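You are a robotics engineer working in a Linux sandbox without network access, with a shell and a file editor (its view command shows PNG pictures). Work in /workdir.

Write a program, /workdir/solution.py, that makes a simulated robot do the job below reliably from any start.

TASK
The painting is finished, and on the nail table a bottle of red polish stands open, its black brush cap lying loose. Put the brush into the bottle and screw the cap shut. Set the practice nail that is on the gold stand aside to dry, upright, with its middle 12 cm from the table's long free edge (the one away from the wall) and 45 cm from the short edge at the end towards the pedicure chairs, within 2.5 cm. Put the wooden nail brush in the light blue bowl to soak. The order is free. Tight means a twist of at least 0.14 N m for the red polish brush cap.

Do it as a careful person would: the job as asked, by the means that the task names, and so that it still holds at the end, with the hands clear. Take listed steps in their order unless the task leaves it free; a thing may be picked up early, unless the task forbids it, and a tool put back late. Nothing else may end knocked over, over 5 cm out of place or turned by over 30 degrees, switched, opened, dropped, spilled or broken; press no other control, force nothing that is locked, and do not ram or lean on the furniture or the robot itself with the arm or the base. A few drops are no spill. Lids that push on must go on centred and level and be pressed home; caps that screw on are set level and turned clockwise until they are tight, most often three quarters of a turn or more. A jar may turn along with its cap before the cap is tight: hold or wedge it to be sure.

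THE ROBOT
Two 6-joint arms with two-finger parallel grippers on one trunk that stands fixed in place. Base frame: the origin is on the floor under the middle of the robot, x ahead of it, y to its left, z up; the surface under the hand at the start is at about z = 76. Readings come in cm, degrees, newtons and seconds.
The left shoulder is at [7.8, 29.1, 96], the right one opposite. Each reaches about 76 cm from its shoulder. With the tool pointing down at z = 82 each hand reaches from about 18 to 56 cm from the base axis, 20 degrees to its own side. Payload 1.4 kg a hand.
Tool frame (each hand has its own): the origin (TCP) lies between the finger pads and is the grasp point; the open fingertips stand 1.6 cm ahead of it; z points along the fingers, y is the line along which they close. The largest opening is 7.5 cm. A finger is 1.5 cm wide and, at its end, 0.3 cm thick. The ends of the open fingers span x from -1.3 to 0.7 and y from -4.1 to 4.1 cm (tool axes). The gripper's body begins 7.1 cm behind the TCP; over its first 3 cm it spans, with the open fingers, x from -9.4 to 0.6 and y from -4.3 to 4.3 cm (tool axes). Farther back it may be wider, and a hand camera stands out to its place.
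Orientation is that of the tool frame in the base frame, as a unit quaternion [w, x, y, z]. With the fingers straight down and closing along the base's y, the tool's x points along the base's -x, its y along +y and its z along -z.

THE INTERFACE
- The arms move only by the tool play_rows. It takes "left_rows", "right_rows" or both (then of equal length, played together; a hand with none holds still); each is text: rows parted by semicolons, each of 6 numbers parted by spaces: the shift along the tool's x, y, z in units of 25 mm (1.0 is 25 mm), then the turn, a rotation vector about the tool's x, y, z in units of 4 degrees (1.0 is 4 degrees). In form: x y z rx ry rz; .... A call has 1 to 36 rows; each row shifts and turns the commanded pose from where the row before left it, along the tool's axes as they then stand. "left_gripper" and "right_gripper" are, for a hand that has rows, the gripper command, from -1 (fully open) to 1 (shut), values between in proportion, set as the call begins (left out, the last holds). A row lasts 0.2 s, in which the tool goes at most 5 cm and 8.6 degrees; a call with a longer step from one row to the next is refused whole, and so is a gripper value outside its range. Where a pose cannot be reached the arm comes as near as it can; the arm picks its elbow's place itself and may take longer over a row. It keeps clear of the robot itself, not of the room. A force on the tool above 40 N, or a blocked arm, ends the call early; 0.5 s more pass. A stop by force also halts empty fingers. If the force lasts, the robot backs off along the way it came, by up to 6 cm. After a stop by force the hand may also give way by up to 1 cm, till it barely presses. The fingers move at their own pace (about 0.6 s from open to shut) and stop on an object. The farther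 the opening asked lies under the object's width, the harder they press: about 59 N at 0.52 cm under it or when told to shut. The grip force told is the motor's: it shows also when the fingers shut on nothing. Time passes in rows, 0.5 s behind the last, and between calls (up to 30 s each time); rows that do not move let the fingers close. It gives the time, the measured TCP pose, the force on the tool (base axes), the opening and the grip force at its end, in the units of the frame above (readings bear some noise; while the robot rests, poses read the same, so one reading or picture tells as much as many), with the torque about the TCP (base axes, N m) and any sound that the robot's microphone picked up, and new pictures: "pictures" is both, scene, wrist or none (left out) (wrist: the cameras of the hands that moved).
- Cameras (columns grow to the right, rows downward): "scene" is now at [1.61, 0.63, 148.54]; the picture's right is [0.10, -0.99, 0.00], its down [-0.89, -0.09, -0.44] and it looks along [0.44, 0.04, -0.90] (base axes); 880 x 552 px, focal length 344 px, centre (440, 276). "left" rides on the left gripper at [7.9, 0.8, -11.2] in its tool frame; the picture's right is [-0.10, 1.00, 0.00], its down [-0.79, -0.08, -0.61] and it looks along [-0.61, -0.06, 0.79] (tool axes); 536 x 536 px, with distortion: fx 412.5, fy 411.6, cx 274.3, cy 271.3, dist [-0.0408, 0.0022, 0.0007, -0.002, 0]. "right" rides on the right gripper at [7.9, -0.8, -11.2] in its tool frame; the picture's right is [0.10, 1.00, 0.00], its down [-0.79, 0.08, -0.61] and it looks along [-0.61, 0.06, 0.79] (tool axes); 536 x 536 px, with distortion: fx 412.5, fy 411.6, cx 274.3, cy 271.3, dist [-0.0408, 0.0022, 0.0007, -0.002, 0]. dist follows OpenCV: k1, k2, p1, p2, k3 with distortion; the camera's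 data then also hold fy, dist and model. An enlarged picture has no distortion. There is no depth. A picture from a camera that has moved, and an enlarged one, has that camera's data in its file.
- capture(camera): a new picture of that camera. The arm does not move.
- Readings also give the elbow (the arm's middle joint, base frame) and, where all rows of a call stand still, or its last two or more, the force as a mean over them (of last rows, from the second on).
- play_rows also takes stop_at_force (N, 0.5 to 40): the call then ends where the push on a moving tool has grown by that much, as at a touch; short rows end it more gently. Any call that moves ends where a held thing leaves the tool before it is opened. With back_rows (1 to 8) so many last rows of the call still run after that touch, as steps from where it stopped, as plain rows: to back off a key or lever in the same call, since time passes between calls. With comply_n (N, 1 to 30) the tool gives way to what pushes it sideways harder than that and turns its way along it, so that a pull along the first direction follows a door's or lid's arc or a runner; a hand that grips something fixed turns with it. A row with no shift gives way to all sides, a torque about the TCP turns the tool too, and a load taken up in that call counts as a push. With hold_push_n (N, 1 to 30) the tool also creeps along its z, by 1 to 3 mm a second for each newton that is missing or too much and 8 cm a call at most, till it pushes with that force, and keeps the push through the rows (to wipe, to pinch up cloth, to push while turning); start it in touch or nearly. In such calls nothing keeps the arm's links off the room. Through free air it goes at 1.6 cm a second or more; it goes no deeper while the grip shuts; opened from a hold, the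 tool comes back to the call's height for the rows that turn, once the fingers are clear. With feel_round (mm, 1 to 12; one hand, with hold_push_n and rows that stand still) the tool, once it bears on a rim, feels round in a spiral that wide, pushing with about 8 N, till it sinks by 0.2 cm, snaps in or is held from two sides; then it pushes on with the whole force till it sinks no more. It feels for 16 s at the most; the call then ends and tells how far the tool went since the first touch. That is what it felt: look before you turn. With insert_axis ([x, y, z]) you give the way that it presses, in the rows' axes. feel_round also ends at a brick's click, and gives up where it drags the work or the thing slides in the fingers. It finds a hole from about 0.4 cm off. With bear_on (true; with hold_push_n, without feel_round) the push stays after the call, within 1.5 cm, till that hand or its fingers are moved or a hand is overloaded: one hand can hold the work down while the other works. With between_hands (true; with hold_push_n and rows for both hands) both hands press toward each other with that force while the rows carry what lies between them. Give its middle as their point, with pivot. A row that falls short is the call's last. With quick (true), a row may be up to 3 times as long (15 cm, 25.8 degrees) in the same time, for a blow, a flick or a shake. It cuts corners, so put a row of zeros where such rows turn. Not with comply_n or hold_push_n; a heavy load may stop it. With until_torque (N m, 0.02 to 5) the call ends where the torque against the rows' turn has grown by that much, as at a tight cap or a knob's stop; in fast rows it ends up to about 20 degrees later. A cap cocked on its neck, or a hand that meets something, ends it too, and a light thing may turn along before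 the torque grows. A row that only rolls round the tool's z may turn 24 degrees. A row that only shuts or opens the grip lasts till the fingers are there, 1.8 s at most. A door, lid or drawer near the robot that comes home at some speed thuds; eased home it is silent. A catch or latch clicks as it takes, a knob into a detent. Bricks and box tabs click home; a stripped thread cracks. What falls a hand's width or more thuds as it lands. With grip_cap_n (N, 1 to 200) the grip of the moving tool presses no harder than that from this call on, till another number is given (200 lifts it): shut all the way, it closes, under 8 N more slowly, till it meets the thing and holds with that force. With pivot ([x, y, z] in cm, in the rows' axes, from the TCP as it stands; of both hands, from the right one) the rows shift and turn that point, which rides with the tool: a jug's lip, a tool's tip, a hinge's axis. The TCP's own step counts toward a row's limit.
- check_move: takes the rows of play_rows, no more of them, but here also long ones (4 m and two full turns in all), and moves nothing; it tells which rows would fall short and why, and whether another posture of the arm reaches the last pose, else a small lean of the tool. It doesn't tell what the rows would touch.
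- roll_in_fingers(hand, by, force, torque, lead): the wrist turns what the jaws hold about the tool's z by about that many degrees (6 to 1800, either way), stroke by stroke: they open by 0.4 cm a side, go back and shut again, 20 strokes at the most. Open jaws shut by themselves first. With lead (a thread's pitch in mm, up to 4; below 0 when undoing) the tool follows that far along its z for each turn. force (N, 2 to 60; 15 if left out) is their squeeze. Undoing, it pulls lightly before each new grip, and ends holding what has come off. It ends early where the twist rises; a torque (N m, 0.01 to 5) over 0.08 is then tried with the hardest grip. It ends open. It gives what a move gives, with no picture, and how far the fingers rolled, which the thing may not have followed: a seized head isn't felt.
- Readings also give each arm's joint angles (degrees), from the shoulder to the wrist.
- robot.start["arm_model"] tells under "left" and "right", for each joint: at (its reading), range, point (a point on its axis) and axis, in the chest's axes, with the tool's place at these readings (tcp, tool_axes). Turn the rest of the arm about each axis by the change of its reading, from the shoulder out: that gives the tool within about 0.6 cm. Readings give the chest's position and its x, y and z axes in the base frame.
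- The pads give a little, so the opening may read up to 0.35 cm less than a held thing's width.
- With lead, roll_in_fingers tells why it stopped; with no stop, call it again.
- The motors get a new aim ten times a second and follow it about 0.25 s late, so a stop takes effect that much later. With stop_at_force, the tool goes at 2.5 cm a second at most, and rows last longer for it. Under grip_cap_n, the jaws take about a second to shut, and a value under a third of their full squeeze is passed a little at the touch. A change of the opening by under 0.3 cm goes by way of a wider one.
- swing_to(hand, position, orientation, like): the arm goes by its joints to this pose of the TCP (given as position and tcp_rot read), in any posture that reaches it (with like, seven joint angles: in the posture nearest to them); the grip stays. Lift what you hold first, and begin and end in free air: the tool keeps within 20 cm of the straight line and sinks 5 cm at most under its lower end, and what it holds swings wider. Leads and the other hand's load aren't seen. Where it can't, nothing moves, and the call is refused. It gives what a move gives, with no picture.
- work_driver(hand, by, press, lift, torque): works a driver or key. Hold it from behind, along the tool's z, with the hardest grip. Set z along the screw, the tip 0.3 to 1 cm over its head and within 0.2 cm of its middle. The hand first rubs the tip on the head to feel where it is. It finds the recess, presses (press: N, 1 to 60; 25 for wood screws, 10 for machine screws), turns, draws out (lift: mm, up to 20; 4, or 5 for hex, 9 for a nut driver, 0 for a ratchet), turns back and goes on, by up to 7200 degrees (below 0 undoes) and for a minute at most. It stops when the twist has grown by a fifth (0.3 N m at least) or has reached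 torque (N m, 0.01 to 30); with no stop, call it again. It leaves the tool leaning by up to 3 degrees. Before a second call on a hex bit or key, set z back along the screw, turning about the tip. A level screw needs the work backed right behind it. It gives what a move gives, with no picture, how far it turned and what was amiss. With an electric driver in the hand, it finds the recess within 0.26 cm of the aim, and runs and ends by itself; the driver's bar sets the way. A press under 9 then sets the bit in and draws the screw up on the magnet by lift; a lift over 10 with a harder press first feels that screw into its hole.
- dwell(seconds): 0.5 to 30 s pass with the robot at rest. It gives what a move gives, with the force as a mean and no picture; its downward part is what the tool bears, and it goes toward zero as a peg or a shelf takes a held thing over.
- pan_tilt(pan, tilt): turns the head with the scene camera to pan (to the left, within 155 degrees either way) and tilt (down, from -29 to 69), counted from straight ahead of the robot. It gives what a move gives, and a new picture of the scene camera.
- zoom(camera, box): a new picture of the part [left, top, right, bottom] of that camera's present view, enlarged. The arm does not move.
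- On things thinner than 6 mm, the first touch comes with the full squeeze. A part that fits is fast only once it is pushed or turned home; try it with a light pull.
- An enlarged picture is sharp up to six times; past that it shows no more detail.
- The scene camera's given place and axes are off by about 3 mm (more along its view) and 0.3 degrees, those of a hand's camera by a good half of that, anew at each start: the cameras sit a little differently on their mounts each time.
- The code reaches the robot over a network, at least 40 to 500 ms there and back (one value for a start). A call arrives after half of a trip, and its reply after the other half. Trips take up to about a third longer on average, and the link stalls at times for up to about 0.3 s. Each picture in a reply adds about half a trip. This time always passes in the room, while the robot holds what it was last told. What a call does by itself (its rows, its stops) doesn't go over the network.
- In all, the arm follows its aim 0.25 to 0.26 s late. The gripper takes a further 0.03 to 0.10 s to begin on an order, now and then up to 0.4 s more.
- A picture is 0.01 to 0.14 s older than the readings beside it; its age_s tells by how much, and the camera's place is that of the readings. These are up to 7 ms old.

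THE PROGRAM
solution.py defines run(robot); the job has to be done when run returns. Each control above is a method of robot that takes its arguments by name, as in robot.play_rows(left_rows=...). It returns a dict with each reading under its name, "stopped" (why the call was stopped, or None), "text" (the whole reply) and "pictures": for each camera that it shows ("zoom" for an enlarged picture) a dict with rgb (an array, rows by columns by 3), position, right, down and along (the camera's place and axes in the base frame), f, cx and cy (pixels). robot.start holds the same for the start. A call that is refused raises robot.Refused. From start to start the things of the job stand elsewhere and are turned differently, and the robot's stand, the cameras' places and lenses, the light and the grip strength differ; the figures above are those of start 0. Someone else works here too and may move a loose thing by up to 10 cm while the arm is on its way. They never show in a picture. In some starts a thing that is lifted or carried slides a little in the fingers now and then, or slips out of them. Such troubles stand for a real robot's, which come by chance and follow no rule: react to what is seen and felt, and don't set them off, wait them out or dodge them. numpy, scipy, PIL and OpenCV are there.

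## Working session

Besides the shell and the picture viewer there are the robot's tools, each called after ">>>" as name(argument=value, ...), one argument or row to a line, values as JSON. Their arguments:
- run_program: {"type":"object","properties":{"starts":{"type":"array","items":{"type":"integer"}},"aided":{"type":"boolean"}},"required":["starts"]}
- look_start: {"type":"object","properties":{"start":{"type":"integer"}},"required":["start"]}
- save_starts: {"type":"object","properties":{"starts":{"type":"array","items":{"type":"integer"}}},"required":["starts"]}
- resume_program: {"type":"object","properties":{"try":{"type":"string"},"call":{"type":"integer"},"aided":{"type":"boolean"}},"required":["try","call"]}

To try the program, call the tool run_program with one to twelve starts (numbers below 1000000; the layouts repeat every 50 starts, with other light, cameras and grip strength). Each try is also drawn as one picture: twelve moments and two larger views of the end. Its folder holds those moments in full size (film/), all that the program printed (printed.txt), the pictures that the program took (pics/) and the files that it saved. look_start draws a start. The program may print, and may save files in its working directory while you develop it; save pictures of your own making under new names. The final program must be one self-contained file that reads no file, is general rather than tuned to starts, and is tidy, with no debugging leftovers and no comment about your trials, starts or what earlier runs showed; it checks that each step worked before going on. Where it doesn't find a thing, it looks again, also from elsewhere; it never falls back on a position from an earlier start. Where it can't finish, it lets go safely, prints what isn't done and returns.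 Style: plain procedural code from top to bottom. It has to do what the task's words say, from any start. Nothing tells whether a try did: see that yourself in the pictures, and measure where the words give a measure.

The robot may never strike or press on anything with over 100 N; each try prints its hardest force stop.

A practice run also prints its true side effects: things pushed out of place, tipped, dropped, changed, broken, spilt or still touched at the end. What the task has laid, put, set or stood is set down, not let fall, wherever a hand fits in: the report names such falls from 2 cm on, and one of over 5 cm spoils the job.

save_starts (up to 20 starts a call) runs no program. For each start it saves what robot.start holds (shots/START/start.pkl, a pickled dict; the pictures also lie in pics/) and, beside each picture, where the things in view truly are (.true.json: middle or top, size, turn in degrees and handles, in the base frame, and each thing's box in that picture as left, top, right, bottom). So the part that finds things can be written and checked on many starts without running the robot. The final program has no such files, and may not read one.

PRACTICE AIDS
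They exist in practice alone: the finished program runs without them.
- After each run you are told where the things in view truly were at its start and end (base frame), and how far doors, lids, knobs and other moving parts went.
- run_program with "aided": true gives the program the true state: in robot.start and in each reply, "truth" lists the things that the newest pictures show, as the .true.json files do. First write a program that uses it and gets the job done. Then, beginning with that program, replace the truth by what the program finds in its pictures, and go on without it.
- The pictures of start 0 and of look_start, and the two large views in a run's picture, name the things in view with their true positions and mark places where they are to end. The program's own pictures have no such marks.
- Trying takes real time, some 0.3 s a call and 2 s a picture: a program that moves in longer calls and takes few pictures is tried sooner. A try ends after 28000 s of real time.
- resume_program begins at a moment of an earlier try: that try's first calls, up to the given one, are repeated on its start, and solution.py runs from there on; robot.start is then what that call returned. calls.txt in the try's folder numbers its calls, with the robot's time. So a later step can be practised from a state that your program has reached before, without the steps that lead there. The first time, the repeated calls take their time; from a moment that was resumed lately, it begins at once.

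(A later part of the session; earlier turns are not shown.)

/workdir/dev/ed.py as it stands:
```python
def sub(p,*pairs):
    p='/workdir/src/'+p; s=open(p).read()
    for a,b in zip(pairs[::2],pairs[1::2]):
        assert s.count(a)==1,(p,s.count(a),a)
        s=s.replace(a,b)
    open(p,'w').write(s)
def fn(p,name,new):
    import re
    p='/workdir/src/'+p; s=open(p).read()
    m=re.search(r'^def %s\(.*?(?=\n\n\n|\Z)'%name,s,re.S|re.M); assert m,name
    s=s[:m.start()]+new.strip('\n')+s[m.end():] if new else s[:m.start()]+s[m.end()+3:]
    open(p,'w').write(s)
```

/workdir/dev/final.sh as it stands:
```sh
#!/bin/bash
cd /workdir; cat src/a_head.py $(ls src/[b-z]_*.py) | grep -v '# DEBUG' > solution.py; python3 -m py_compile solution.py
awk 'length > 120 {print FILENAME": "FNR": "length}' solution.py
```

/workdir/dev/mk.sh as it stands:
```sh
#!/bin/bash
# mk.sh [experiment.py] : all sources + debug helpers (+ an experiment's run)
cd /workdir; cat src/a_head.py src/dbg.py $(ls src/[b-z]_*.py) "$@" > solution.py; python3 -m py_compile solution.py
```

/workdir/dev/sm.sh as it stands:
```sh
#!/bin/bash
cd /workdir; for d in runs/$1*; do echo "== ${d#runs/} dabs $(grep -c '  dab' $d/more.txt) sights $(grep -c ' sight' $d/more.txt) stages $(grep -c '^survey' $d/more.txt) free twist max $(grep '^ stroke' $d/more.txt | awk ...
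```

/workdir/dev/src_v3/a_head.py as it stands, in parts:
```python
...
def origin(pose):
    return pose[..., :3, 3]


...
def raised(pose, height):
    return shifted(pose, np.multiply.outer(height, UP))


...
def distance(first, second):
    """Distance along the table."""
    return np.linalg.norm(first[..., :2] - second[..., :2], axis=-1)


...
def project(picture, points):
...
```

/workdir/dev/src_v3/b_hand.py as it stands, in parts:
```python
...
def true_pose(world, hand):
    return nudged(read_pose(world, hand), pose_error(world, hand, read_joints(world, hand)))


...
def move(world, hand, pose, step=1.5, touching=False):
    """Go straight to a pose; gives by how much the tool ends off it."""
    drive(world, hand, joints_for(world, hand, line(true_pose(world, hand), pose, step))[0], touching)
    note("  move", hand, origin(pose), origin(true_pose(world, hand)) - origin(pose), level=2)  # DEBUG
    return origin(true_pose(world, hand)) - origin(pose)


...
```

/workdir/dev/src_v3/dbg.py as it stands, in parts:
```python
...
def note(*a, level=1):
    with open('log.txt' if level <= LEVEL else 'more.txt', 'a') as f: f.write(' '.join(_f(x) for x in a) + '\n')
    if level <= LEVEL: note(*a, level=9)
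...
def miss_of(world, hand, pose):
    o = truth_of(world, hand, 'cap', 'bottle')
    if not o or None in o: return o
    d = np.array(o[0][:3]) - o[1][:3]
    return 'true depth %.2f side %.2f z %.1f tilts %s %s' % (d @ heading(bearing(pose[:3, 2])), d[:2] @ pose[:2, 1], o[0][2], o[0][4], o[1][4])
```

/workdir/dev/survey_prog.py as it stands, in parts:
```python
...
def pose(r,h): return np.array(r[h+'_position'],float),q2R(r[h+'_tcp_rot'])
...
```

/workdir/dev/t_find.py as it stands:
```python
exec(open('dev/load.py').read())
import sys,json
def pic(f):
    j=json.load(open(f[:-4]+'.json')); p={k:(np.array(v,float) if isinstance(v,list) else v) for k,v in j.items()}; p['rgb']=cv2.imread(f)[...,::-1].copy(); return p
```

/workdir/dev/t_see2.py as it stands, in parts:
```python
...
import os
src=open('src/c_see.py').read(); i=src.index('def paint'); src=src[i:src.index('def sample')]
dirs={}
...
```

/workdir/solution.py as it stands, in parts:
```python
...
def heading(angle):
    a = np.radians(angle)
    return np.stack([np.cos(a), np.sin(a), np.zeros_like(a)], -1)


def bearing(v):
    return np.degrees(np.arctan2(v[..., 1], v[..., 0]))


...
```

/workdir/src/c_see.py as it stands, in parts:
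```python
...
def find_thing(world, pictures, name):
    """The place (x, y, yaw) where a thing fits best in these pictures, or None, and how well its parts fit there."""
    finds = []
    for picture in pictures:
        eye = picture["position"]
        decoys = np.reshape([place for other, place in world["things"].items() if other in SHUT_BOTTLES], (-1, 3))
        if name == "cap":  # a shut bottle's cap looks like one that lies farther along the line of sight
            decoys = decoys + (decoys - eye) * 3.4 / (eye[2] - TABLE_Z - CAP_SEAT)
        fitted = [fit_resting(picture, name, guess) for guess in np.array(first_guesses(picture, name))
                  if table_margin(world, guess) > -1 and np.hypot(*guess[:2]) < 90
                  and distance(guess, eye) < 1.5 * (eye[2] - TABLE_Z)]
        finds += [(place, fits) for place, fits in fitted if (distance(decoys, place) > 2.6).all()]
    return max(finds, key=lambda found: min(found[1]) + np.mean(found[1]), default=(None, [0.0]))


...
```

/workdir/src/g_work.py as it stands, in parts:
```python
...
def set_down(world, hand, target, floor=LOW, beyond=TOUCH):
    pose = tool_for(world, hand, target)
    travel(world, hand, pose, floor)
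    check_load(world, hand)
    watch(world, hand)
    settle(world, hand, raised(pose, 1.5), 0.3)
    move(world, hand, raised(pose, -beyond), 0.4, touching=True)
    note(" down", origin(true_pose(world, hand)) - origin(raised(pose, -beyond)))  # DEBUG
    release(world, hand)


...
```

View /workdir/runs/055_start2005/film/07_413s.png

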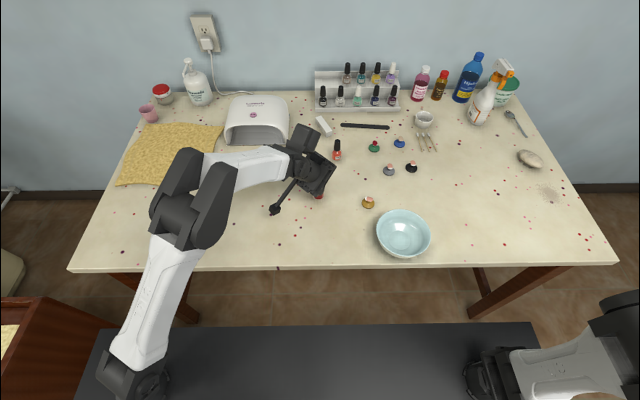

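```bash
cd /workdir && python3 - <<'E'
exec(open('/workdir/dev/ed.py').read())
sub('g_work.py',
'''    move(world, hand, raised(pose, -beyond), 0.4, touching=True)
    note(" down", origin(true_pose(world, hand)) - origin(raised(pose, -beyond)))  # DEBUG''',
'''    for height in np.linspace(0.9, -beyond, 3):
        if move(world, hand, raised(pose, height), 0.4, touching=True)[2] > 0.8:
            break  # a load that has slid down in the fingers arrives early
    note(" down", origin(true_pose(world, hand)) - origin(raised(pose, -beyond)), height)  # DEBUG''')
E
grep -l "pink bottle \[3[0-9.]* 7" runs/05*/log.txt runs/04*/log.txt; grep -h "^survey" runs/0[45]*/log.txt | grep -o "\(pink\|coral\) bottle \[[^]]*\] \[[^]]*\]" | awk '{gsub(/[][]/,""); if (sqrt($3*$3+$4*$4)>75) print}' | sort | uniq -c | sort -rn | head -20; python3 - <<'E'
exec(open('dev/t_find.py').read())
import glob
for f in sorted(glob.glob('runs/055_start2011/pics/0[0-3]*_zoom.png')):
    p=pic(f); u=project(p,[32,78,78])
    print(f,u)
E
```

```text
runs/055_start2011/log.txt
runs/044_start11/log.txt
runs/049_start1030/log.txt
      1 pink bottle 41.3 69.3 1.29
      1 pink bottle 34.4 77.3 1.29
      1 pink bottle 33.6 78.4 1.41
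      1 pink bottle 33.1 78.5 1.25
      1 pink bottle 32.5 77.1 1.13
      1 pink bottle 32. 78. 1.45
      1 pink bottle 32. 78. 1.25
runs/055_start2011/pics/015_zoom.png [ 40.84 119.53]
runs/055_start2011/pics/016_zoom.png [  40.84 -246.37]
runs/055_start2011/pics/017_zoom.png [-504.86  119.53]
runs/055_start2011/pics/018_zoom.png [-504.86 -246.37]
runs/055_start2011/pics/019_zoom.png [-823.51 -119.72]
runs/055_start2011/pics/020_zoom.png [-1447.36  -102.61]
```

View /workdir/runs/055_start2011/pics/015_zoom.png

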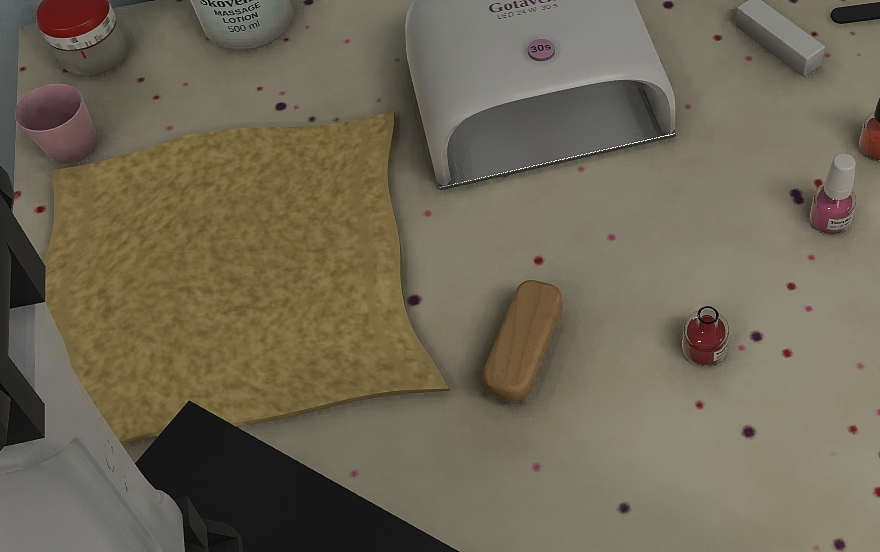

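```bash
cd /workdir && python3 - <<'E'
exec(open('/workdir/dev/ed.py').read())
sub('c_see.py',
'''    return max(finds, key=lambda found: min(found[1]) + np.mean(found[1]), default=(None, [0.0]))''',
'''    middle = world["table"]["corner"] + world["table"]["axes"] @ world["table"]["size"] / 2
    scores = [min(fits) + np.mean(fits) - 0.03 * max(distance(place, middle) - 50, 0) for place, fits in finds]
    return finds[np.argmax(scores)] if finds else (None, [0.0])''',
'''    """The place (x, y, yaw) where a thing fits best in these pictures, or None, and how well its parts fit there."""''',
'''    """The place (x, y, yaw) where a thing fits best in these pictures, or None, and how well its parts fit there.

    What stands at the table's far ends counts for less."""''')
E
dev/mk.sh
```

```text
(no output)
```

>>> run_program(
  starts=[2012,2013,2014,2015,2016,2017,2018,2019,2020,2021,2022,2023],
)

```text
start 2012: the program ran to its end; ended at 762 s after 391 calls; force stops 0; side effects: none; picture: runs/056_start2012/film.png
truly, at the start (base frame, cm): red polish middle [50.6, -4.5, 78.4], turned -13.0 degrees; practice nail on the gold stand middle [64.0, -15.0, 77.3], turned -123.0 degrees; nail table top [70.5, -12.5, 76.0], turned 0.0 degrees; nail brush middle [61.3, 3.0, 77.7], turned -42.0 degrees; soak bowl middle [48.6, -34.2, 78.8], turned 102.0 degrees; red polish brush cap middle [50.3, -15.1, 77.1], turned 0.0 degrees; practice nail on the grey stand middle [64.7, -28.5, 77.3], turned 0.0 degrees; pink polish brush cap middle [65.0, -5.0, 80.2], turned -90.0 degrees; practice nail on the black stand middle [65.9, -36.0, 77.3], turned 0.0 degrees; pink polish middle [65.0, -5.0, 78.4], turned -90.0 degrees; coral polish brush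 cap middle [71.0, -12.0, 80.2], turned -70.0 degrees
truly, at the end (base frame, cm): red polish middle [50.8, -4.0, 78.4], turned -13.0 degrees; practice nail on the gold stand middle [44.9, 15.4, 77.3], turned -131.0 degrees; nail table top [70.5, -12.5, 76.0], turned 0.0 degrees; nail brush middle [48.8, -33.9, 79.3], turned 77.0 degrees; soak bowl middle [48.6, -34.2, 78.8], turned 102.0 degrees
truly, parts that move: nail lamp key slides from 0 (shut) to 2 (open) mm: -0 at the start, -0 to -0 on the way, -0 at the end
The cap is tight after 372 degrees, at 0.65 N m.
Setback in putting the nail brush in the bowl: the brush is no longer where it was.
Setback in setting the practice nail aside: the right arm stopped short (stopped in row 13 (right hand): the held thing left the tool).
All three jobs are done.

start 2013: the program ran to its end; ended at 542 s after 383 calls; force stops 0; side effects: none; picture: runs/056_start2013/film.png
truly, at the start (base frame, cm): red polish middle [38.9, 2.1, 78.4], turned -89.0 degrees; practice nail on the gold stand middle [53.8, 4.6, 77.3], turned -178.0 degrees; nail table top [65.5, -2.5, 76.0], turned 0.0 degrees; nail brush middle [65.8, 22.8, 77.7], turned 140.0 degrees; soak bowl middle [42.7, -20.9, 78.8], turned -55.0 degrees; red polish brush cap middle [45.3, -5.1, 77.1], turned 0.0 degrees; pink polish brush cap middle [60.0, 5.0, 80.2], turned -90.0 degrees; pink polish middle [60.0, 5.0, 78.4], turned -90.0 degrees; practice nail on the grey stand middle [59.7, -18.5, 77.3], turned 0.0 degrees; coral polish brush cap middle [66.0, -2.0, 80.2], turned -70.0 degrees
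truly, at the end (base frame, cm): red polish middle [39.2, 2.0, 78.4], turned -91.0 degrees; practice nail on the gold stand middle [40.1, 24.9, 77.3], turned -166.0 degrees; nail table top [65.5, -2.5, 76.0], turned 0.0 degrees; nail brush middle [42.8, -21.1, 79.4], turned -112.0 degrees; soak bowl middle [42.7, -20.9, 78.8], turned -55.0 degrees
truly, parts that move: nail lamp key slides from 0 (shut) to 2 (open) mm: -0 at the start, -0 to -0 on the way, -0 at the end
The cap is tight after 372 degrees, at 0.67 N m.
All three jobs are done.

start 2014: the program ran to its end; ended at 1078 s after 648 calls; force stops 0; side effects: none; picture: runs/056_start2014/film.png
truly, at the start (base frame, cm): red polish middle [54.6, 4.6, 78.4], turned 93.0 degrees; practice nail on the gold stand middle [62.9, -16.3, 77.3], turned 0.0 degrees; nail table top [65.5, -7.5, 76.0], turned 0.0 degrees; nail brush middle [65.9, 15.6, 77.7], turned 50.0 degrees; soak bowl middle [45.6, -18.9, 78.8], turned -112.0 degrees; red polish brush cap middle [45.0, -8.5, 77.1], turned 1.0 degrees; pink polish brush cap middle [60.0, 0.0, 80.2], turned -90.0 degrees; pink polish middle [60.0, 0.0, 78.4], turned -90.0 degrees; practice nail on the grey stand middle [59.7, -23.5, 77.3], turned 0.0 degrees; coral polish brush cap middle [66.0, -7.0, 80.2], turned -70.0 degrees
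truly, at the end (base frame, cm): red polish middle [56.2, 4.0, 78.4], turned 101.0 degrees; practice nail on the gold stand middle [40.1, 20.9, 77.3], turned 18.0 degrees; nail table top [65.5, -7.5, 76.0], turned 0.0 degrees; nail brush middle [45.6, -18.5, 79.7], turned -92.0 degrees; soak bowl middle [45.3, -19.3, 78.8], turned -109.0 degrees
truly, parts that move: nail lamp key slides from 0 (shut) to 2 (open) mm: -0 at the start, -0 to -0 on the way, -0 at the end
Setback in screwing the red polish shut: the cap does not go down on the bottle.
The cap is tight after 367 degrees, at 0.57 N m.
Setback in putting the nail brush in the bowl: the brush is no longer where it was.
Setback in putting the nail brush in the bowl: the right arm stopped short (stopped in row 18 (right hand): the held thing left the tool).
Setback in setting the practice nail aside: the right arm stopped short (stopped in row 18 (right hand): the held thing left the tool).
All three jobs are done.

start 2015: the program ran to its end; ended at 529 s after 342 calls; force stops 0; side effects: none; picture: runs/056_start2015/film.png
truly, at the start (base frame, cm): red polish middle [33.2, 7.1, 78.4], turned -2.0 degrees; practice nail on the gold stand middle [60.7, -13.1, 77.3], turned -66.0 degrees; nail table top [65.5, -7.5, 76.0], turned 0.0 degrees; nail brush middle [60.4, 8.3, 77.7], turned 36.0 degrees; soak bowl middle [40.0, -22.6, 78.8], turned -153.0 degrees; red polish brush cap middle [45.3, -10.1, 77.1], turned 0.0 degrees; pink polish brush cap middle [60.0, 0.0, 80.2], turned -90.0 degrees; practice nail on the grey stand middle [59.7, -23.5, 77.3], turned 0.0 degrees; pink polish middle [60.0, 0.0, 78.4], turned -90.0 degrees; coral polish brush cap middle [66.0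, -7.0, 80.2], turned -70.0 degrees; practice nail on the black stand middle [60.9, -31.0, 77.3], turned 0.0 degrees; coral polish middle [66.0, -7.0, 78.4], turned -70.0 degrees
truly, at the end (base frame, cm): red polish middle [33.0, 6.8, 78.4], turned -8.0 degrees; practice nail on the gold stand middle [39.8, 20.2, 77.3], turned -94.0 degrees; nail table top [65.5, -7.5, 76.0], turned 0.0 degrees; nail brush middle [39.9, -22.6, 79.4], turned 94.0 degrees; soak bowl middle [40.0, -22.6, 78.8], turned -153.0 degrees
truly, parts that move: nail lamp key slides from 0 (shut) to 2 (open) mm: -0 at the start, -0 to -0 on the way, -0 at the end
The cap is tight after 375 degrees, at 0.68 N m.
All three jobs are done.

start 2016: the program ran to its end; ended at 509 s after 347 calls; force stops 0; side effects: none; picture: runs/056_start2016/film.png
truly, at the start (base frame, cm): red polish middle [54.8, 7.3, 78.4], turned 68.0 degrees; practice nail on the gold stand middle [62.3, -8.1, 77.3], turned 144.0 degrees; nail table top [70.5, -2.5, 76.0], turned 0.0 degrees; nail brush middle [62.2, 33.1, 77.7], turned 4.0 degrees; soak bowl middle [42.3, -17.1, 78.8], turned 42.0 degrees; red polish brush cap middle [50.3, -5.1, 77.1], turned 0.0 degrees; pink polish brush cap middle [65.0, 5.0, 80.2], turned -90.0 degrees; pink polish middle [65.0, 5.0, 78.4], turned -90.0 degrees
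truly, at the end (base frame, cm): red polish middle [55.5, 7.3, 78.4], turned 66.0 degrees; practice nail on the gold stand middle [45.2, 25.4, 77.3], turned -137.0 degrees; nail table top [70.5, -2.5, 76.0], turned 0.0 degrees; nail brush middle [42.5, -17.0, 79.3], turned -24.0 degrees; soak bowl middle [42.3, -17.1, 78.8], turned 42.0 degrees
truly, parts that move: nail lamp key slides from 0 (shut) to 2 (open) mm: -0 at the start, -0 to -0 on the way, -0 at the end; massage lotion pump slides from 0 (shut) to 13 (open) mm: -0 at the start, -0 to -0 on the way, -0 at the end
The cap is tight after 375 degrees, at 0.55 N m.
All three jobs are done.

start 2017: the program ran to its end; ended at 549 s after 296 calls; force stops 0; side effects: none; picture: runs/056_start2017/film.png
truly, at the start (base frame, cm): red polish middle [43.8, -1.2, 78.4], turned -79.0 degrees; practice nail on the gold stand middle [59.4, -7.8, 77.3], turned -46.0 degrees; nail table top [70.5, -7.5, 76.0], turned 0.0 degrees; nail brush middle [57.1, 18.8, 77.7], turned 26.0 degrees; soak bowl middle [38.2, -25.8, 78.8], turned -92.0 degrees; red polish brush cap middle [50.3, -10.1, 77.1], turned 0.0 degrees; pink polish brush cap middle [65.0, 0.0, 80.2], turned -90.0 degrees; practice nail on the grey stand middle [64.7, -23.5, 77.3], turned 0.0 degrees; pink polish middle [65.0, 0.0, 78.4], turned -90.0 degrees
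truly, at the end (base frame, cm): red polish middle [43.9, -0.7, 78.4], turned -92.0 degrees; practice nail on the gold stand middle [45.0, 19.6, 77.3], turned -18.0 degrees; nail table top [70.5, -7.5, 76.0], turned 0.0 degrees; nail brush middle [38.4, -25.8, 79.3], turned -54.0 degrees; soak bowl middle [38.2, -25.8, 78.8], turned -92.0 degrees
truly, parts that move: nail lamp key slides from 0 (shut) to 2 (open) mm: -0 at the start, -0 to -0 on the way, -0 at the end
The cap is tight after 380 degrees, at 0.67 N m.
All three jobs are done.

start 2018: the program ran to its end; ended at 493 s after 335 calls; force stops 0; side effects: none; picture: runs/056_start2018/film.png
truly, at the start (base frame, cm): red polish middle [38.8, 14.0, 78.4], turned -101.0 degrees; practice nail on the gold stand middle [54.0, -5.4, 77.3], turned 58.0 degrees; nail table top [65.5, -7.5, 76.0], turned 0.0 degrees; nail brush middle [61.8, 25.5, 77.7], turned -121.0 degrees; soak bowl middle [44.1, -18.7, 78.8], turned -148.0 degrees; red polish brush cap middle [45.4, -6.1, 77.1], turned -1.0 degrees; pink polish brush cap middle [60.0, 0.0, 80.2], turned -90.0 degrees; pink polish middle [60.0, 0.0, 78.4], turned -90.0 degrees; practice nail on the grey stand middle [59.7, -23.5, 77.3], turned 0.0 degrees; coral polish brush cap middle [66.0, -7.0, 80.2], turned -70.0 degrees
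truly, at the end (base frame, cm): red polish middle [38.9, 14.4, 78.4], turned -100.0 degrees; practice nail on the gold stand middle [40.1, 20.5, 77.3], turned -152.0 degrees; nail table top [65.5, -7.5, 76.0], turned 0.0 degrees; nail brush middle [44.5, -19.1, 79.3], turned 143.0 degrees; soak bowl middle [44.1, -18.7, 78.8], turned -148.0 degrees
truly, parts that move: nail lamp key slides from 0 (shut) to 2 (open) mm: -0 at the start, -0 to -0 on the way, -0 at the end; massage lotion pump slides from 0 (shut) to 13 (open) mm: -0 at the start, -0 to -0 on the way, -0 at the end
The cap is tight after 365 degrees, at 0.62 N m.
Setback in setting the practice nail aside: the stand is not where it was seen.
All three jobs are done.

start 2019: the program ran to its end; ended at 868 s after 496 calls; force stops 0; side effects: none; picture: runs/056_start2019/film.png
truly, at the start (base frame, cm): red polish middle [35.2, -38.7, 78.4], turned -43.0 degrees; practice nail on the gold stand middle [29.3, -40.9, 77.3], turned -150.0 degrees; nail table top [41.0, -51.6, 76.0], turned -45.0 degrees; nail brush middle [60.7, -22.1, 77.7], turned -66.0 degrees; soak bowl middle [6.2, -51.1, 78.8], turned 43.0 degrees; red polish brush cap middle [24.9, -39.2, 77.1], turned -45.0 degrees; pink polish brush cap middle [42.4, -42.4, 80.2], turned -135.0 degrees; coral polish brush cap middle [41.7, -51.6, 80.2], turned -115.0 degrees; pink polish middle [42.4, -42.4, 78.4], turned -135.0 degrees; coral polish middle [41.7, -51.6, 78.4], turned -115.0 degrees; practice nail on the grey stand middle [25.6, -58.8, 77.3], turned -45.0 degrees; practice nail on the green stand middle [35.4, -63.6, 77.3], turned -45.0 degrees; white buffer block middle [54.4, -58.7,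 77.2], turned -20.0 degrees; nail lamp key middle [67.9, -39.6, 85.9], slid to -0.0 (shut 0.0, open 0.2)
truly, at the end (base frame, cm): red polish middle [36.4, -38.9, 78.4], turned -48.0 degrees; practice nail on the gold stand middle [42.5, -14.2, 77.3], turned 72.0 degrees; nail table top [41.0, -51.6, 76.0], turned -45.0 degrees; nail brush middle [6.0, -51.2, 79.4], turned -154.0 degrees; soak bowl middle [6.1, -51.1, 78.8], turned 43.0 degrees
truly, parts that move: nail lamp key slides from 0 (shut) to 2 (open) mm: -0 at the start, -0 to -0 on the way, -0 at the end; sanitiser spray trigger turns from 0 (shut) to 20 (open) degrees: -0 at the start, -0 to -0 on the way, -0 at the end; massage lotion pump slides from 0 (shut) to 13 (open) mm: -0 at the start, -0 to -0 on the way, -0 at the end
The cap is tight after 385 degrees, at 0.69 N m.
Setback in putting the nail brush in the bowl: the fingers have not got hold of the brush.
All three jobs are done.

start 2020: the program ran to its end; ended at 755 s after 402 calls; force stops 0; side effects: none; picture: runs/056_start2020/film.png
truly, at the start (base frame, cm): red polish middle [40.7, -24.2, 78.4], turned -141.0 degrees; nail table top [41.0, -51.6, 76.0], turned -45.0 degrees; nail brush middle [57.5, -20.6, 77.7], turned 83.0 degrees; soak bowl middle [5.8, -50.2, 78.8], turned -149.0 degrees; pink polish brush cap middle [42.4, -42.4, 80.2], turned -135.0 degrees; pink polish middle [42.4, -42.4, 78.4], turned -135.0 degrees; red polish brush cap middle [24.9, -39.2, 77.1], turned -45.0 degrees; coral polish brush cap middle [41.7, -51.6, 80.2], turned -115.0 degrees; coral polish middle [41.7, -51.6, 78.4], turned -115.0 degrees; practice nail on the grey stand middle [25.6, -58.8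, 77.3], turned -45.0 degrees; white buffer block middle [54.4, -58.7, 77.2], turned -20.0 degrees; nail lamp middle [70.7, -42.4, 80.8], turned -45.0 degrees; practice nail on the black stand middle [21.1, -65.0, 77.3], turned -45.0 degrees; practice nail on the blue stand middle [30.4, -71.4, 77.3], turned -45.0 degrees
truly, at the end (base frame, cm): red polish middle [41.5, -23.6, 78.4], turned -143.0 degrees; practice nail on the gold stand middle [42.7, -14.5, 77.3], turned -108.0 degrees; nail table top [41.0, -51.6, 76.0], turned -45.0 degrees; nail brush middle [6.0, -50.2, 79.3], turned -8.0 degrees; soak bowl middle [5.8, -50.2, 78.8], turned -149.0 degrees
truly, parts that move: nail lamp key slides from 0 (shut) to 2 (open) mm: -0 at the start, -0 to -0 on the way, -0 at the end; massage lotion pump slides from 0 (shut) to 13 (open) mm: -0 at the start, -0 to -0 on the way, -0 at the end
The cap is tight after 377 degrees, at 0.64 N m.
All three jobs are done.

start 2021: the program ran to its end; ended at 595 s after 362 calls; force stops 0; side effects: none; picture: runs/056_start2021/film.png
truly, at the start (base frame, cm): red polish middle [40.0, 3.1, 78.4], turned -153.0 degrees; practice nail on the gold stand middle [59.1, -12.0, 77.3], turned 52.0 degrees; nail table top [65.5, -7.5, 76.0], turned 0.0 degrees; nail brush middle [67.2, 2.2, 77.7], turned -97.0 degrees; soak bowl middle [35.7, -22.1, 78.8], turned 30.0 degrees; red polish brush cap middle [45.3, -10.1, 77.1], turned 0.0 degrees; pink polish brush cap middle [60.0, 0.0, 80.2], turned -90.0 degrees; practice nail on the grey stand middle [59.7, -23.5, 77.3], turned 0.0 degrees; pink polish middle [60.0, 0.0, 78.4], turned -90.0 degrees; coral polish brush cap middle [66.0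, -7.0, 80.2], turned -70.0 degrees; coral polish middle [66.0, -7.0, 78.4], turned -70.0 degrees
truly, at the end (base frame, cm): red polish middle [40.6, 3.0, 78.4], turned -155.0 degrees; practice nail on the gold stand middle [40.2, 20.2, 77.3], turned 68.0 degrees; nail table top [65.5, -7.5, 76.0], turned 0.0 degrees; nail brush middle [35.8, -22.2, 79.4], turned -155.0 degrees; soak bowl middle [35.7, -22.1, 78.8], turned 30.0 degrees
truly, parts that move: nail lamp key slides from 0 (shut) to 2 (open) mm: -0 at the start, -0 to -0 on the way, -0 at the end
The cap is tight after 382 degrees, at 0.58 N m.
Setback in putting the nail brush in the bowl: the right arm stopped short (stopped in row 10 (right hand): the held thing left the tool).
All three jobs are done.

start 2022: the program ran to its end; ended at 444 s after 300 calls; force stops 0; side effects: none; picture: runs/056_start2022/film.png
truly, at the start (base frame, cm): red polish middle [41.1, 11.1, 78.4], turned 80.0 degrees; practice nail on the gold stand middle [57.3, -1.7, 77.3], turned 166.0 degrees; nail table top [65.5, -2.5, 76.0], turned 0.0 degrees; nail brush middle [63.9, 26.8, 77.7], turned -158.0 degrees; soak bowl middle [44.6, -18.2, 78.8], turned -124.0 degrees; red polish brush cap middle [45.3, -5.1, 77.1], turned 0.0 degrees; pink polish brush cap middle [60.0, 5.0, 80.2], turned -90.0 degrees; pink polish middle [60.0, 5.0, 78.4], turned -90.0 degrees; practice nail on the grey stand middle [59.7, -18.5, 77.3], turned 0.0 degrees; coral polish brush cap middle [66.0, -2.0, 80.2], turned -70.0 degrees
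truly, at the end (base frame, cm): red polish middle [41.3, 10.6, 78.4], turned 81.0 degrees; practice nail on the gold stand middle [39.9, 25.1, 77.3], turned -136.0 degrees; nail table top [65.5, -2.5, 76.0], turned 0.0 degrees; nail brush middle [48.3, -14.7, 79.3], turned 124.0 degrees; soak bowl middle [48.0, -14.3, 78.8], turned -124.0 degrees
truly, parts that move: nail lamp key slides from 0 (shut) to 2 (open) mm: -0 at the start, -0 to -0 on the way, -0 at the end
Setback in screwing the red polish shut: the bowl is no longer where it was.
The cap is tight after 360 degrees, at 0.62 N m.
All three jobs are done.

start 2023: the program ran to its end; ended at 656 s after 470 calls; force stops 0; side effects: none; picture: runs/056_start2023/film.png
truly, at the start (base frame, cm): red polish middle [46.3, 15.2, 78.4], turned 154.0 degrees; practice nail on the gold stand middle [61.3, -4.3, 77.3], turned -40.0 degrees; nail table top [70.5, -2.5, 76.0], turned 0.0 degrees; nail brush middle [61.6, 32.1, 77.7], turned 89.0 degrees; soak bowl middle [44.3, -26.1, 78.8], turned 82.0 degrees; red polish brush cap middle [50.3, -5.1, 77.1], turned 0.0 degrees; pink polish brush cap middle [65.0, 5.0, 80.2], turned -90.0 degrees
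truly, at the end (base frame, cm): red polish middle [48.4, 15.4, 78.4], turned 148.0 degrees; practice nail on the gold stand middle [44.6, 24.8, 77.3], turned 8.0 degrees; nail table top [70.5, -2.5, 76.0], turned 0.0 degrees; nail brush middle [44.2, -26.0, 79.4], turned 83.0 degrees; soak bowl middle [44.3, -26.1, 78.8], turned 82.0 degrees
truly, parts that move: nail lamp key slides from 0 (shut) to 2 (open) mm: -0 at the start, -0 to -0 on the way, -0 at the end; massage lotion pump slides from 0 (shut) to 13 (open) mm: -0 at the start, -0 to -0 on the way, -0 at the end
The cap is tight after 377 degrees, at 0.64 N m.
All three jobs are done.
```

```bash
cd /workdir && dev/sm.sh 056 | grep -v firm; grep -E "grip cap|in hand|sight|dab|entered|pushed|SETBACK|hangs" runs/056_start2014/more.txt | cut -c1-160 | head -70; echo; grep -E "in hand|sight|dab|entered|pushed|SETBACK|hangs|^survey" runs/056_start2023/more.txt | cut -c1-160 | head -50; grep -B6 -A2 "not got hold" runs/056_start2019/log.txt | cut -c1-160
```

```text
== 056_start2012 dabs 12 sights 4 stages 9 free twist max 0.12
SETBACK 594.10 the brush is no longer where it was
SETBACK 688.40 the right arm stopped short (stopped in row 13 (right hand): the held thing left the tool)
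== 056_start2013 dabs 22 sights 5 stages 7 free twist max 0.12
== 056_start2014 dabs 51 sights 7 stages 13 free twist max 0.09
SETBACK 409.50 the cap does not go down on the bottle
SETBACK 891.80 the brush is no longer where it was
SETBACK 930.40 the right arm stopped short (stopped in row 18 (right hand): the held thing left the tool)
SETBACK 968.10 the right arm stopped short (stopped in row 18 (right hand): the held thing left the tool)
== 056_start2015 dabs 9 sights 3 stages 7 free twist max 0.1
== 056_start2016 dabs 3 sights 3 stages 8 free twist max 0.09
== 056_start2017 dabs 4 sights 3 stages 6 free twist max 0.09
== 056_start2018 dabs 5 sights 3 stages 8 free twist max 0.1
SETBACK 401.60 the stand is not where it was seen
== 056_start2019 dabs 15 sights 4 stages 9 free twist max 0.11
SETBACK 693.10 the fingers have not got hold of the brush
== 056_start2020 dabs 12 sights 4 stages 6 free twist max 0.11
== 056_start2021 dabs 8 sights 3 stages 8 free twist max 0.08
SETBACK 493.40 the right arm stopped short (stopped in row 10 (right hand): the held thing left the tool)
== 056_start2022 dabs 4 sights 3 stages 7 free twist max 0.1
SETBACK 74.40 the bowl is no longer where it was
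== 056_start2023 dabs 23 sights 6 stages 9 free twist max 0.1
 grip cap 2.03 [0.17 0.11 0.4] [-0.6, -0.1, 3.8]
 grip cap 2.05 [0.16 -0.17 0.36] [-2.2, 4.4, 2.9]
 in hand [0. 0.05 -0.08 0. -2.79 -0.08] [0.47 0.53] tilt 92.31 None
 in hand [-0.06 0.11 -0.03 0.02 0.49 -0.13] [0.5 0.52] tilt 0.71 None
 sight [-0.02 -0.04 0.04] [0.75] [-3.62 4.29 8.2]
  dab 0 [0. 0.] [0.09 -0.01 4.22] [0.12 -0.06 3.] None
 entered [0.07 -0.05 0.22]
 sight [-0.12 -0.23 0.14] [0.64] [-0.25 0.5 7.17]
  dab 0 [0. 0.] [0.02 -0.08 1.07] [0.43 -0.21 0.54] None
  dab 1 [0. 0.] [-0.04 -0.01 1.02] [0.35 -0.1 0.47] None
  dab 2 [-0.03 0.03] [-0.1 0.07 0.76] [0.01 0.01 0.45] None
  dab 3 [0. -0.1] [-0.13 -0.08 0.78] [0.03 -0.11 0.49] None
  dab 4 [-0.12 0.15] [-0.18 0.12 0.79] [-0.03 0.07 0.48] None
 entered [0.07 -0.04 0.06]
 sight [0.11 0.01 0.1] [0.84] [-0.49 0.29 7.06]
  dab 0 [0. 0.] [0.02 -0.08 1.08] [0.38 -0.26 0.48] None
  dab 1 [0. 0.] [0.13 0.02 0.99] [0.34 -0.19 0.43] None
  dab 2 [0. 0.] [-0.12 0.18 0.58] [0.02 0.11 0.41] None
  dab 3 [0. -0.03] [-0.23 0.04 0.61] [-0.13 -0.04 0.43] None
  dab 4 [0.03 -0.03] [-0.01 -0.08 0.87] [0.13 -0.21 0.43] None
  dab 5 [0.03 0.] [0.12 0.03 0.93] [0.32 -0.02 0.43] None
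  dab 6 [0. 0.] [-0.05 -0.03 0.72] [0.12 -0.08 0.39] None
  dab 7 [0.03 0.05] [-0.08 0.16 0.54] [-0.01 0.15 0.4] None
  dab 8 [0.05 0.05] [-0.05 0.07 0.72] [0.16 0.03 0.4] None
  dab 9 [-0.2 0.18] [-0.24 0.09 0.82] [-0.01 0.14 0.45] None
 entered [0.08 -0.08 0.1]
 sight [0.02 0.04 -0.04] [0.62] [-0.39 0.21 7.24]
  dab 0 [0. 0.] [0.18 -0.08 1.12] [0.45 -0.25 0.51] None
  dab 1 [0. 0.] [-0.01 0. 0.97] [0.48 -0.09 0.45] None
  dab 2 [0. 0.] [-0.13 0.07 0.74] [-0.04 -0.13 0.45] None
  dab 3 [0.05 0.] [-0.07 0.16 0.74] [0.11 0.05 0.45] None
  dab 4 [0.07 -0.1] [-0.05 -0.13 0.7] [0.07 -0.19 0.41] None
  dab 5 [0.07 -0.03] [-0. -0.03 0.75] [0.13 -0.12 0.42] None
  dab 6 [-0.12 0.15] [-0.12 0.19 0.81] [0.03 0.03 0.47] None
  dab 7 [-0.18 0.15] [-0.2 0.21 0.75] [-0.03 0.12 0.45] None
  dab 8 [0.15 -0.22] [0.04 -0.09 0.76] [0.18 -0.26 0.42] None
  dab 9 [-0.2 0.07] [-0.18 0.06 0.76] [-0.04 -0.02 0.44] None
  dab 10 [0.12 0.05] [-0.1 0.07 0.67] [0.17 0.11 0.42] None
  dab 11 [-0.22 0.15] [-0.18 0.23 0.81] [-0.16 0.12 0.45] None
  dab 12 [0.18 -0.28] [0.07 -0.14 0.57] [0.12 -0.29 0.44] None
  dab 13 [0.15 0.05] [0.05 0.12 0.78] [0.15 -0.01 0.39] None
  dab 14 [-0.25 0.05] [-0.31 -0.01 0.87] [-0.03 -0.01 0.47] None
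  dab 15 [-0.05 0.27] [-0.24 0.27 0.56] [-0.04 0.21 0.45] None
  dab 16 [0.2 -0.3] [0.21 -0.25 0.91] [0.29 -0.47 0.47] None
  dab 17 [-0.1 -0.15] [-0.19 -0.09 0.69] [-0.07 -0.14 0.47] None
  dab 18 [-0.28 0.12] [-0.22 0.09 0.94] [-0.12 0. 0.45] None
  dab 19 [0.03 0.25] [-0.04 0.21 0.7] [0.13 0.17 0.46] None
  dab 20 [-0.3 0.2] [-0.42 0.31 0.79] [-0.21 0.14 0.47] None
  dab 21 [0.2 -0.22] [0.02 -0.09 0.6] [0.16 -0.2 0.39] None
  dab 22 [0.22 -0.25] [0.04 -0.13 0.56] [0.21 -0.23 0.41] None
  dab 23 [0.2 0.07] [0.09 0.05 0.86] [0.3 0.09 0.41] None
  dab 24 [-0.2 0.35] [-0.11 0.37 0.77] [-0.13 0.16 0.45] None
  dab 25 [-0.03 -0.28] [-0.13 -0.19 0.66] [0.01 -0.35 0.45] None
  dab 26 [-0.3 0.07] [-0.25 0.08 0.97] [-0.14 -0.06 0.44] None
  dab 27 [0.22 -0.25] [0.07 -0.17 0.66] [0.22 -0.16 0.41] None
  dab 28 [0.1 -0.35] [0.15 -0.24 0.74] [0.24 -0.28 0.44] None
  dab 29 [-0.25 0.35] [-0.29 0.28 0.93] [-0.15 0.26 0.45] None
 hangs on 0.10
SETBACK 409.50 the cap does not go down on the bottle
 grip cap 2.03 [0.09 -0.13 0.35] [-1.6, 3.9, 3.5]
 in hand [-0.08 0.1 0.08 -0.17 -1.26 0.19] [0.55 0.47] tilt 94.24 None
 in hand [0.03 -0.03 0.06 -0.04 0. 0.1] [0.61 0.41] tilt 0.67 None
 sight [0. -0.01 0.04] [0.75] [-5.08 2.35 8.85]
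  dab 0 [0. 0.] [0. 0.1 4.04] [0.01 -0.04 2.58] None
 entered [-0.02 0.03 0.08]
 sight [-0.03 0.01 0.] [0.75] [-0.74 0.28 7.31]
  dab 0 [0. 0.] [-0.01 -0.06 1.] [0.32 -0.13 0.5] None
  dab 1 [-0.03 0.03] [-0.23 0.06 0.65] [-0.06 0.08 0.52] None
  dab 2 [0.03 0.] [0.07 0.02 1.14] [0.14 -0.1 0.5] None
  dab 3 [-0.03 0.] [0.03 0.03 1.11] [0.06 -0.05 -0.11] None

survey | pink bottle [64.9 5.2] [1.33] | coral bottle [70.9 -1.8] [1.6] | bottle [46.5 15.5] [1.14 1.29] | cap [50.4 -4.6] [1.34 1.32] | stand [61.5 -4.1] [1.25
survey | cap [44.9 -5.1] [1.43 1.36] missing []
 in hand [-0.18 0.12 0.1 -0.44 -1.89 0.68] [0.45 0.94] tilt 93.41 None
 in hand [0.13 -0.15 0.07 0.24 1.85 -0.24] [0.56 0.91] tilt 1.73 None
 sight [0.02 0.08 0.03] [0.75] [-5.71 -1.55 8.46]
  dab 0 [0. 0.] [-0.05 0.09 4.26] [0.23 0.31 3.67] None
  dab 1 [-0.1 -0.05] [-0.13 -0.06 4.02] [-0.04 0.16 3.61] None
  dab 2 [0.22 -0.03] [0.14 0.09 3.88] [0.19 0.1 3.65] None
  dab 3 [-0.28 -0.1] [-0.31 -0.25 3.91] [-0.25 -0.23 3.63] None
  dab 4 [0.05 -0.12] [0.01 -0.07 4.14] [0.06 -0.09 3.61] None
  dab 5 [-0.35 -0.03] [-0.42 -0.2 3.74] [-0.27 -0.09 3.63] None
  dab 6 [0.4 0.05] [0.4 0.13 4.27] [0.42 0.14 3.58] None
  dab 7 [-0.33 0.05] [-0.34 -0.09 3.75] [-0.32 0.03 3.67] None
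  dab 8 [0.3 -0.07] [0.24 0.02 4.12] [0.29 0.07 3.61] None
  dab 9 [-0.62 -0.1] [-0.68 -0.23 3.76] [-0.57 -0.22 2.9] None
 entered [0.15 0.26 0.68]
 sight [0.12 -0.13 0.14] [0.42] [-1.08 0.12 7.78]
  dab 0 [0. 0.] [-0.11 0.54 1.41] [0.06 0.39 0.4] None
  dab 1 [0. 0.] [0.03 -0.1 0.78] [0.06 -0.13 0.42] None
  dab 2 [-0.05 0.03] [0.05 -0.06 0.72] [0.03 0.03 0.41] None
  dab 3 [-0.12 0.] [-0.05 -0.03 0.85] [-0.11 -0.05 -0.39] None
 pushed [0.21 0.14 0.6] None
survey | bottle [48.2 15.7] [1.08 1.27] | cap [41. 15.2] [1.43 1.36] missing []
survey | cap [44. 5.5] [1.43 1.36] missing []
 in hand [-0.08 -0.2 0.12 0.77 -0.85 -1.23] [0.62 0.94] tilt 94.13 None
 in hand [0.05 0.08 -0.05 0.09 -0.79 -0.27] [0.59 0.94] tilt 1.07 None
 sight [0.01 -0.03 0.02] [0.58] [-2.35 5.19 8.47]
  dab 0 [0. 0.] [0.04 0.06 3.93] [0.34 -0.19 3.75] None
  dab 1 [-0.07 0.1] [-0.28 0.19 4.11] [-0.21 0.1 3.67] None
  dab 2 [-0.03 0.] [-0.08 0.05 4.04] [-0.16 0.03 2.83] None
 entered [-0.08 0. -0.06]
 sight [0.05 -0.07 0.12] [0.72] [-0.32 0.91 7.11]
  dab 0 [0. 0.] [-0.13 0.02 0.8] [0.28 -0.12 0.48] None
  dab 1 [-0.05 0.07] [-0.22 0.23 0.91] [0.2 -0.05 0.61] None
  dab 2 [-0.07 -0.05] [-0.21 0.1 0.66] [-0.17 -0.09 0.55] None
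  dab 3 [-0.03 -0.12] [-0.06 -0.1 0.91] [0.09 -0.23 0.53] None
  dab 4 [-0.1 0.2] [-0.17 0.26 0.85] [-0.06 0.21 0.55] None
 entered [0.18 -0. 0.13]
 sight [-0. 0.02 0.01] [0.56] [-0.1 0.8 7.29]
  dab 0 [0. 0.] [-0.14 -0.02 0.79] [-0.03 0.01 -0.07] None
 pushed [0.13 -0.21 0.77] None
survey | capped bottle [48.5 15.7] [1.21 2.42] missing ['bottle', 'cap']
 sight [-0.11 -0.05 -0.09] [0.5] [0.08 -5.09 9.41]
survey missing []
survey | brush [44.7 -5.1] [1.64] missing []
survey | brush [45.5 -26.6] [1.67] missing []
survey | stand [44.9 25.1] [1.33] missing []
survey | capped bottle [36. -39.3] [1.25 1.95] missing []
 direct brush right [15. 45. 0. 0.] 8.91
look right 4 2 13.90 [-0.01 0.05 -0.05 -0.06 0.11 0.06] [-0.13 -0.75 -0.36 -1.5 2.35 -0.19]
look right 4 3 21.61 [0. 0.12 0.05 0.01 -0.02 0.04] [-0.18 -0.62 -0.31 -1.46 2.34 -0.17]
  again brush [-0.04 0.08 1.42] [1.2]
 grip brush 0.00 [-0.17 0.02 -0.47] [-1.8, -0.1, 1.1]
SETBACK 693.10 the fingers have not got hold of the brush
survey | brush [61.2 -31.] [1.59] missing []
 direct brush right [0. 45. 0. 0.] 8.27
```

```bash
cd /workdir && grep -l "true depth" runs/*/more.txt | tr '\n' ' '; ls dev; for d in runs/045* runs/044*; do echo "== $d"; grep -E "  dab" $d/more.txt | head -4 | cut -c1-130; done | head -100
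```

```text
runs/032_start2/more.txt runs/032_start28/more.txt runs/033_start11/more.txt runs/033_start2/more.txt runs/033_start21/more.txt runs/033_start28/more.txt runs/034_start19/more.txt runs/034_start20/more.txt runs/034_start28/more.txt runs/034_start3/more.txt runs/034_start33/more.txt runs/034_start34/more.txt runs/034_start36/more.txt runs/034_start9/more.txt runs/035_start0/more.txt runs/035_start1/more.txt runs/035_start10/more.txt runs/035_start24/more.txt runs/035_start30/more.txt runs/035_start39/more.txt runs/035_start5/more.txt runs/035_start53/more.txt runs/036_start12/more.txt runs/036_start14/more.txt runs/036_start15/more.txt runs/036_start16/more.txt runs/036_start24/more.txt runs/036_start27/more.txt runs/036_start31/more.txt runs/036_start35/more.txt runs/036_start4/more.txt runs/036_start6/more.txt runs/036_start7/more.txt runs/036_start8/more.txt runs/037_start13/more.txt runs/037_start17/more.txt runs/037_start18/more.txt runs/037_start22/more.txt runs/037_start29/more.txt runs/037_start38/more.txt runs/040_start196/more.txt runs/040_start296/more.txt runs/040_start46/more.txt runs/040_start96/more.txt runs/044_start11/more.txt runs/044_start146/more.txt runs/044_start246/more.txt runs/044_start346/more.txt runs/044_start5/more.txt runs/044_start94/more.txt runs/045_start144/more.txt runs/045_start194/more.txt runs/045_start244/more.txt runs/045_start44/more.txt runs/047_start1006/more.txt runs/047_start1010/more.txt runs/047_start1011/more.txt runs/047_start1012/more.txt calres.pkl
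caps.py
e1.py
e2.py
e3.py
e4.py
e5.py
e6.py
e7.py
e8.py
e9.py
e_capon.py
e_hang.py
e_last.py
ed.py
exp_common.py
exp_fold.py
fake.py
final.sh
final_v1.py
final_v2.py
layout.pkl
lg.sh
lib0.py
lib1.py
load.py
mk.sh
mont.py
raw.py
sights.py
sim.py
sim0.pkl
simv.py
sm.sh
src_old
src_press
src_v2
src_v3
survey_prog.py
t1.py
t_block.py
t_cap.py
t_dab.py
t_find.py
t_hov.py
t_lay.py
t_map.py
t_reach.py
t_see.py
t_see2.py
t_sight.py
t_stand.py
t_take.py
t_tw.py
t_two.py
t_two2.py
tab.py
tab.txt
tab2.py
== runs/045_start144
  dab 0 [0. 0.] [-0. -0.11 3.83] [-0.01 -0.08 2.72] true depth -0.20 side -0.03 z 83.3 tilts 2 1
  dab 0 [0. 0.] [0.03 0. 0.69] [0.29 0.08 0.58] true depth 0.08 side 0.12 z 81.2 tilts 1 3
  dab 1 [-0.05 0.] [-0.11 -0.1 1.] [-0.04 -0.05 0.56] true depth -0.18 side -0.13 z 81.2 tilts 1 2
  dab 2 [-0.03 0.05] [-0.06 0.06 0.92] [0.08 0.12 0.58] true depth -0.12 side 0.08 z 81.1 tilts 1 0
== runs/045_start194
  dab 0 [0. 0.] [-0.02 0.09 4.15] [0.28 0.33 3.7] true depth 0.22 side 0.35 z 84.3 tilts 2 2
  dab 1 [-0.1 -0.05] [-0.19 -0.08 4.] [-0.01 0.03 3.72] true depth -0.25 side 0.19 z 84.3 tilts 2 0
  dab 2 [0.22 0.] [0.1 0.1 3.96] [0.15 0.15 3.69] true depth 0.00 side 0.32 z 84.3 tilts 2 0
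  dab 3 [-0.33 -0.12] [-0.26 -0.2 4.05] [-0.33 0.03 3.7] true depth -0.38 side 0.13 z 84.3 tilts 2 0
== runs/045_start244
  dab 0 [0. 0.] [-0.06 -0.13 3.81] [0.04 -0.06 2.94] true depth -0.10 side 0.01 z 83.5 tilts 2 1
  dab 0 [0. 0.] [0.01 0. 0.82] [-0.03 -0.09 -0.08] true depth 0.10 side -0.01 z 80.6 tilts 2 2
== runs/045_start294
== runs/045_start44
  dab 0 [0. 0.] [0.1 -0.04 4.25] [0.12 -0.05 2.96] true depth -0.09 side 0.11 z 83.6 tilts 2 0
  dab 0 [0. 0.] [0.13 -0.02 0.99] [0.17 -0.08 -0.06] true depth 0.00 side 0.00 z 80.6 tilts 2 2
== runs/044_start11
  dab 0 [0. 0.] [0.03 0.05 3.89] [0.02 0.05 2.55] true depth -0.20 side 0.02 z 83.2 tilts 1 0
  dab 0 [0. 0.] [0.08 -0.06 0.73] [0.04 -0.05 -0.05] true depth 0.01 side 0.10 z 80.6 tilts 1 1
== runs/044_start144
== runs/044_start146
  dab 0 [0. 0.] [0.11 -0.05 4.57] [0.02 -0.07 2.85] true depth 0.05 side 0.22 z 83.7 tilts 4 0
  dab 0 [0. 0.] [0.11 -0.1 1.22] [0.27 -0.14 0.34] true depth 0.36 side 0.20 z 81.1 tilts 4 1
  dab 1 [0. 0.] [0.12 0.02 1.07] [0.1 -0.08 0.38] true depth 0.15 side 0.24 z 81.1 tilts 4 0
  dab 2 [-0.07 0.03] [-0.09 0.18 0.61] [-0.1 0.02 0.43] true depth -0.07 side 0.29 z 81.2 tilts 4 0
== runs/044_start246
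  dab 0 [0. 0.] [0.1 0.03 4.4] [-0.02 -0.06 2.55] true depth 0.16 side -0.15 z 83.2 tilts 3 0
  dab 0 [0. 0.] [0.13 0.04 1.27] [0.2 -0.1 0.5] true depth 0.38 side -0.18 z 81.1 tilts 3 2
  dab 1 [-0.03 0.] [-0.16 -0.11 0.84] [-0.17 -0.04 0.02] true depth 0.22 side -0.02 z 80.6 tilts 4 4
== runs/044_start346
  dab 0 [0. 0.] [0.05 0.1 4.1] [0.23 -0.15 3.44] true depth -0.11 side 0.09 z 84.3 tilts 3 0
  dab 1 [-0.18 0.03] [-0.23 0.01 4.03] [-0.15 0.01 3.5] true depth -0.42 side 0.26 z 84.3 tilts 4 0
  dab 2 [0.35 -0.03] [0.41 0. 4.04] [0.41 -0.02 2.77] true depth 0.09 side 0.11 z 83.6 tilts 4 0
  dab 0 [0. 0.] [0.04 -0.04 1.15] [0.25 -0.11 0.35] true depth -0.01 side 0.10 z 81.2 tilts 3 2
== runs/044_start44
== runs/044_start5
  dab 0 [0. 0.] [-0.09 -0.02 3.85] [-0.03 0.02 2.59] true depth 0.02 side -0.10 z 83.3 tilts 3 0
  dab 0 [0. 0.] [-0.05 -0.03 1.07] [0.06 0. -0.04] true depth 0.12 side -0.07 z 80.6 tilts 3 3
== runs/044_start94
  dab 0 [0. 0.] [-0.06 -0.07 4.22] [0.07 -0.06 2.89] true depth 0.00 side 0.10 z 83.4 tilts 4 0
  dab 0 [0. 0.] [0.23 -0.15 1.06] [0.25 -0.44 0.62] true depth 0.31 side 0.18 z 81.2 tilts 3 3
  dab 1 [0. 0.] [-0.14 0.13 0.75] [0.09 -0.04 0.66] true depth -0.10 side -0.09 z 81.2 tilts 3 3
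  dab 2 [0. -0.12] [-0.07 -0.04 0.94] [0.08 -0.09 0.66] true depth -0.10 side 0.01 z 81.2 tilts 3 2
```

```bash
cd /workdir && cat dev/e_capon.py; cp -r src dev/src_v4; dev/final.sh; cp solution.py dev/final_v4.py; python3 - <<'E'
exec(open('/workdir/dev/ed.py').read())
sub('dbg.py',"tilts %s %s' % (d @ heading(bearing(pose[:3, 2])), d[:2] @ pose[:2, 1], o[0][2], o[0][4], o[1][4])","tilts %s %s at %s %s' % (d @ heading(bearing(pose[:3, 2])), d[:2] @ pose[:2, 1], o[0][2], o[0][4], o[1][4], *o[1][:2])")
E
dev/mk.sh dev/e_capon.py
```

```text
def plan_screwing(world):
    note("END", truth_of(world, "scene", "bottle", "cap"))
    raise SystemExit
_run = run
def run(robot):
    global MOST_SETBACKS
    MOST_SETBACKS = 1
    for k in list(JOBS)[1:]: del JOBS[k]
    try: _run(robot)
    except SystemExit: print('cap on')
```

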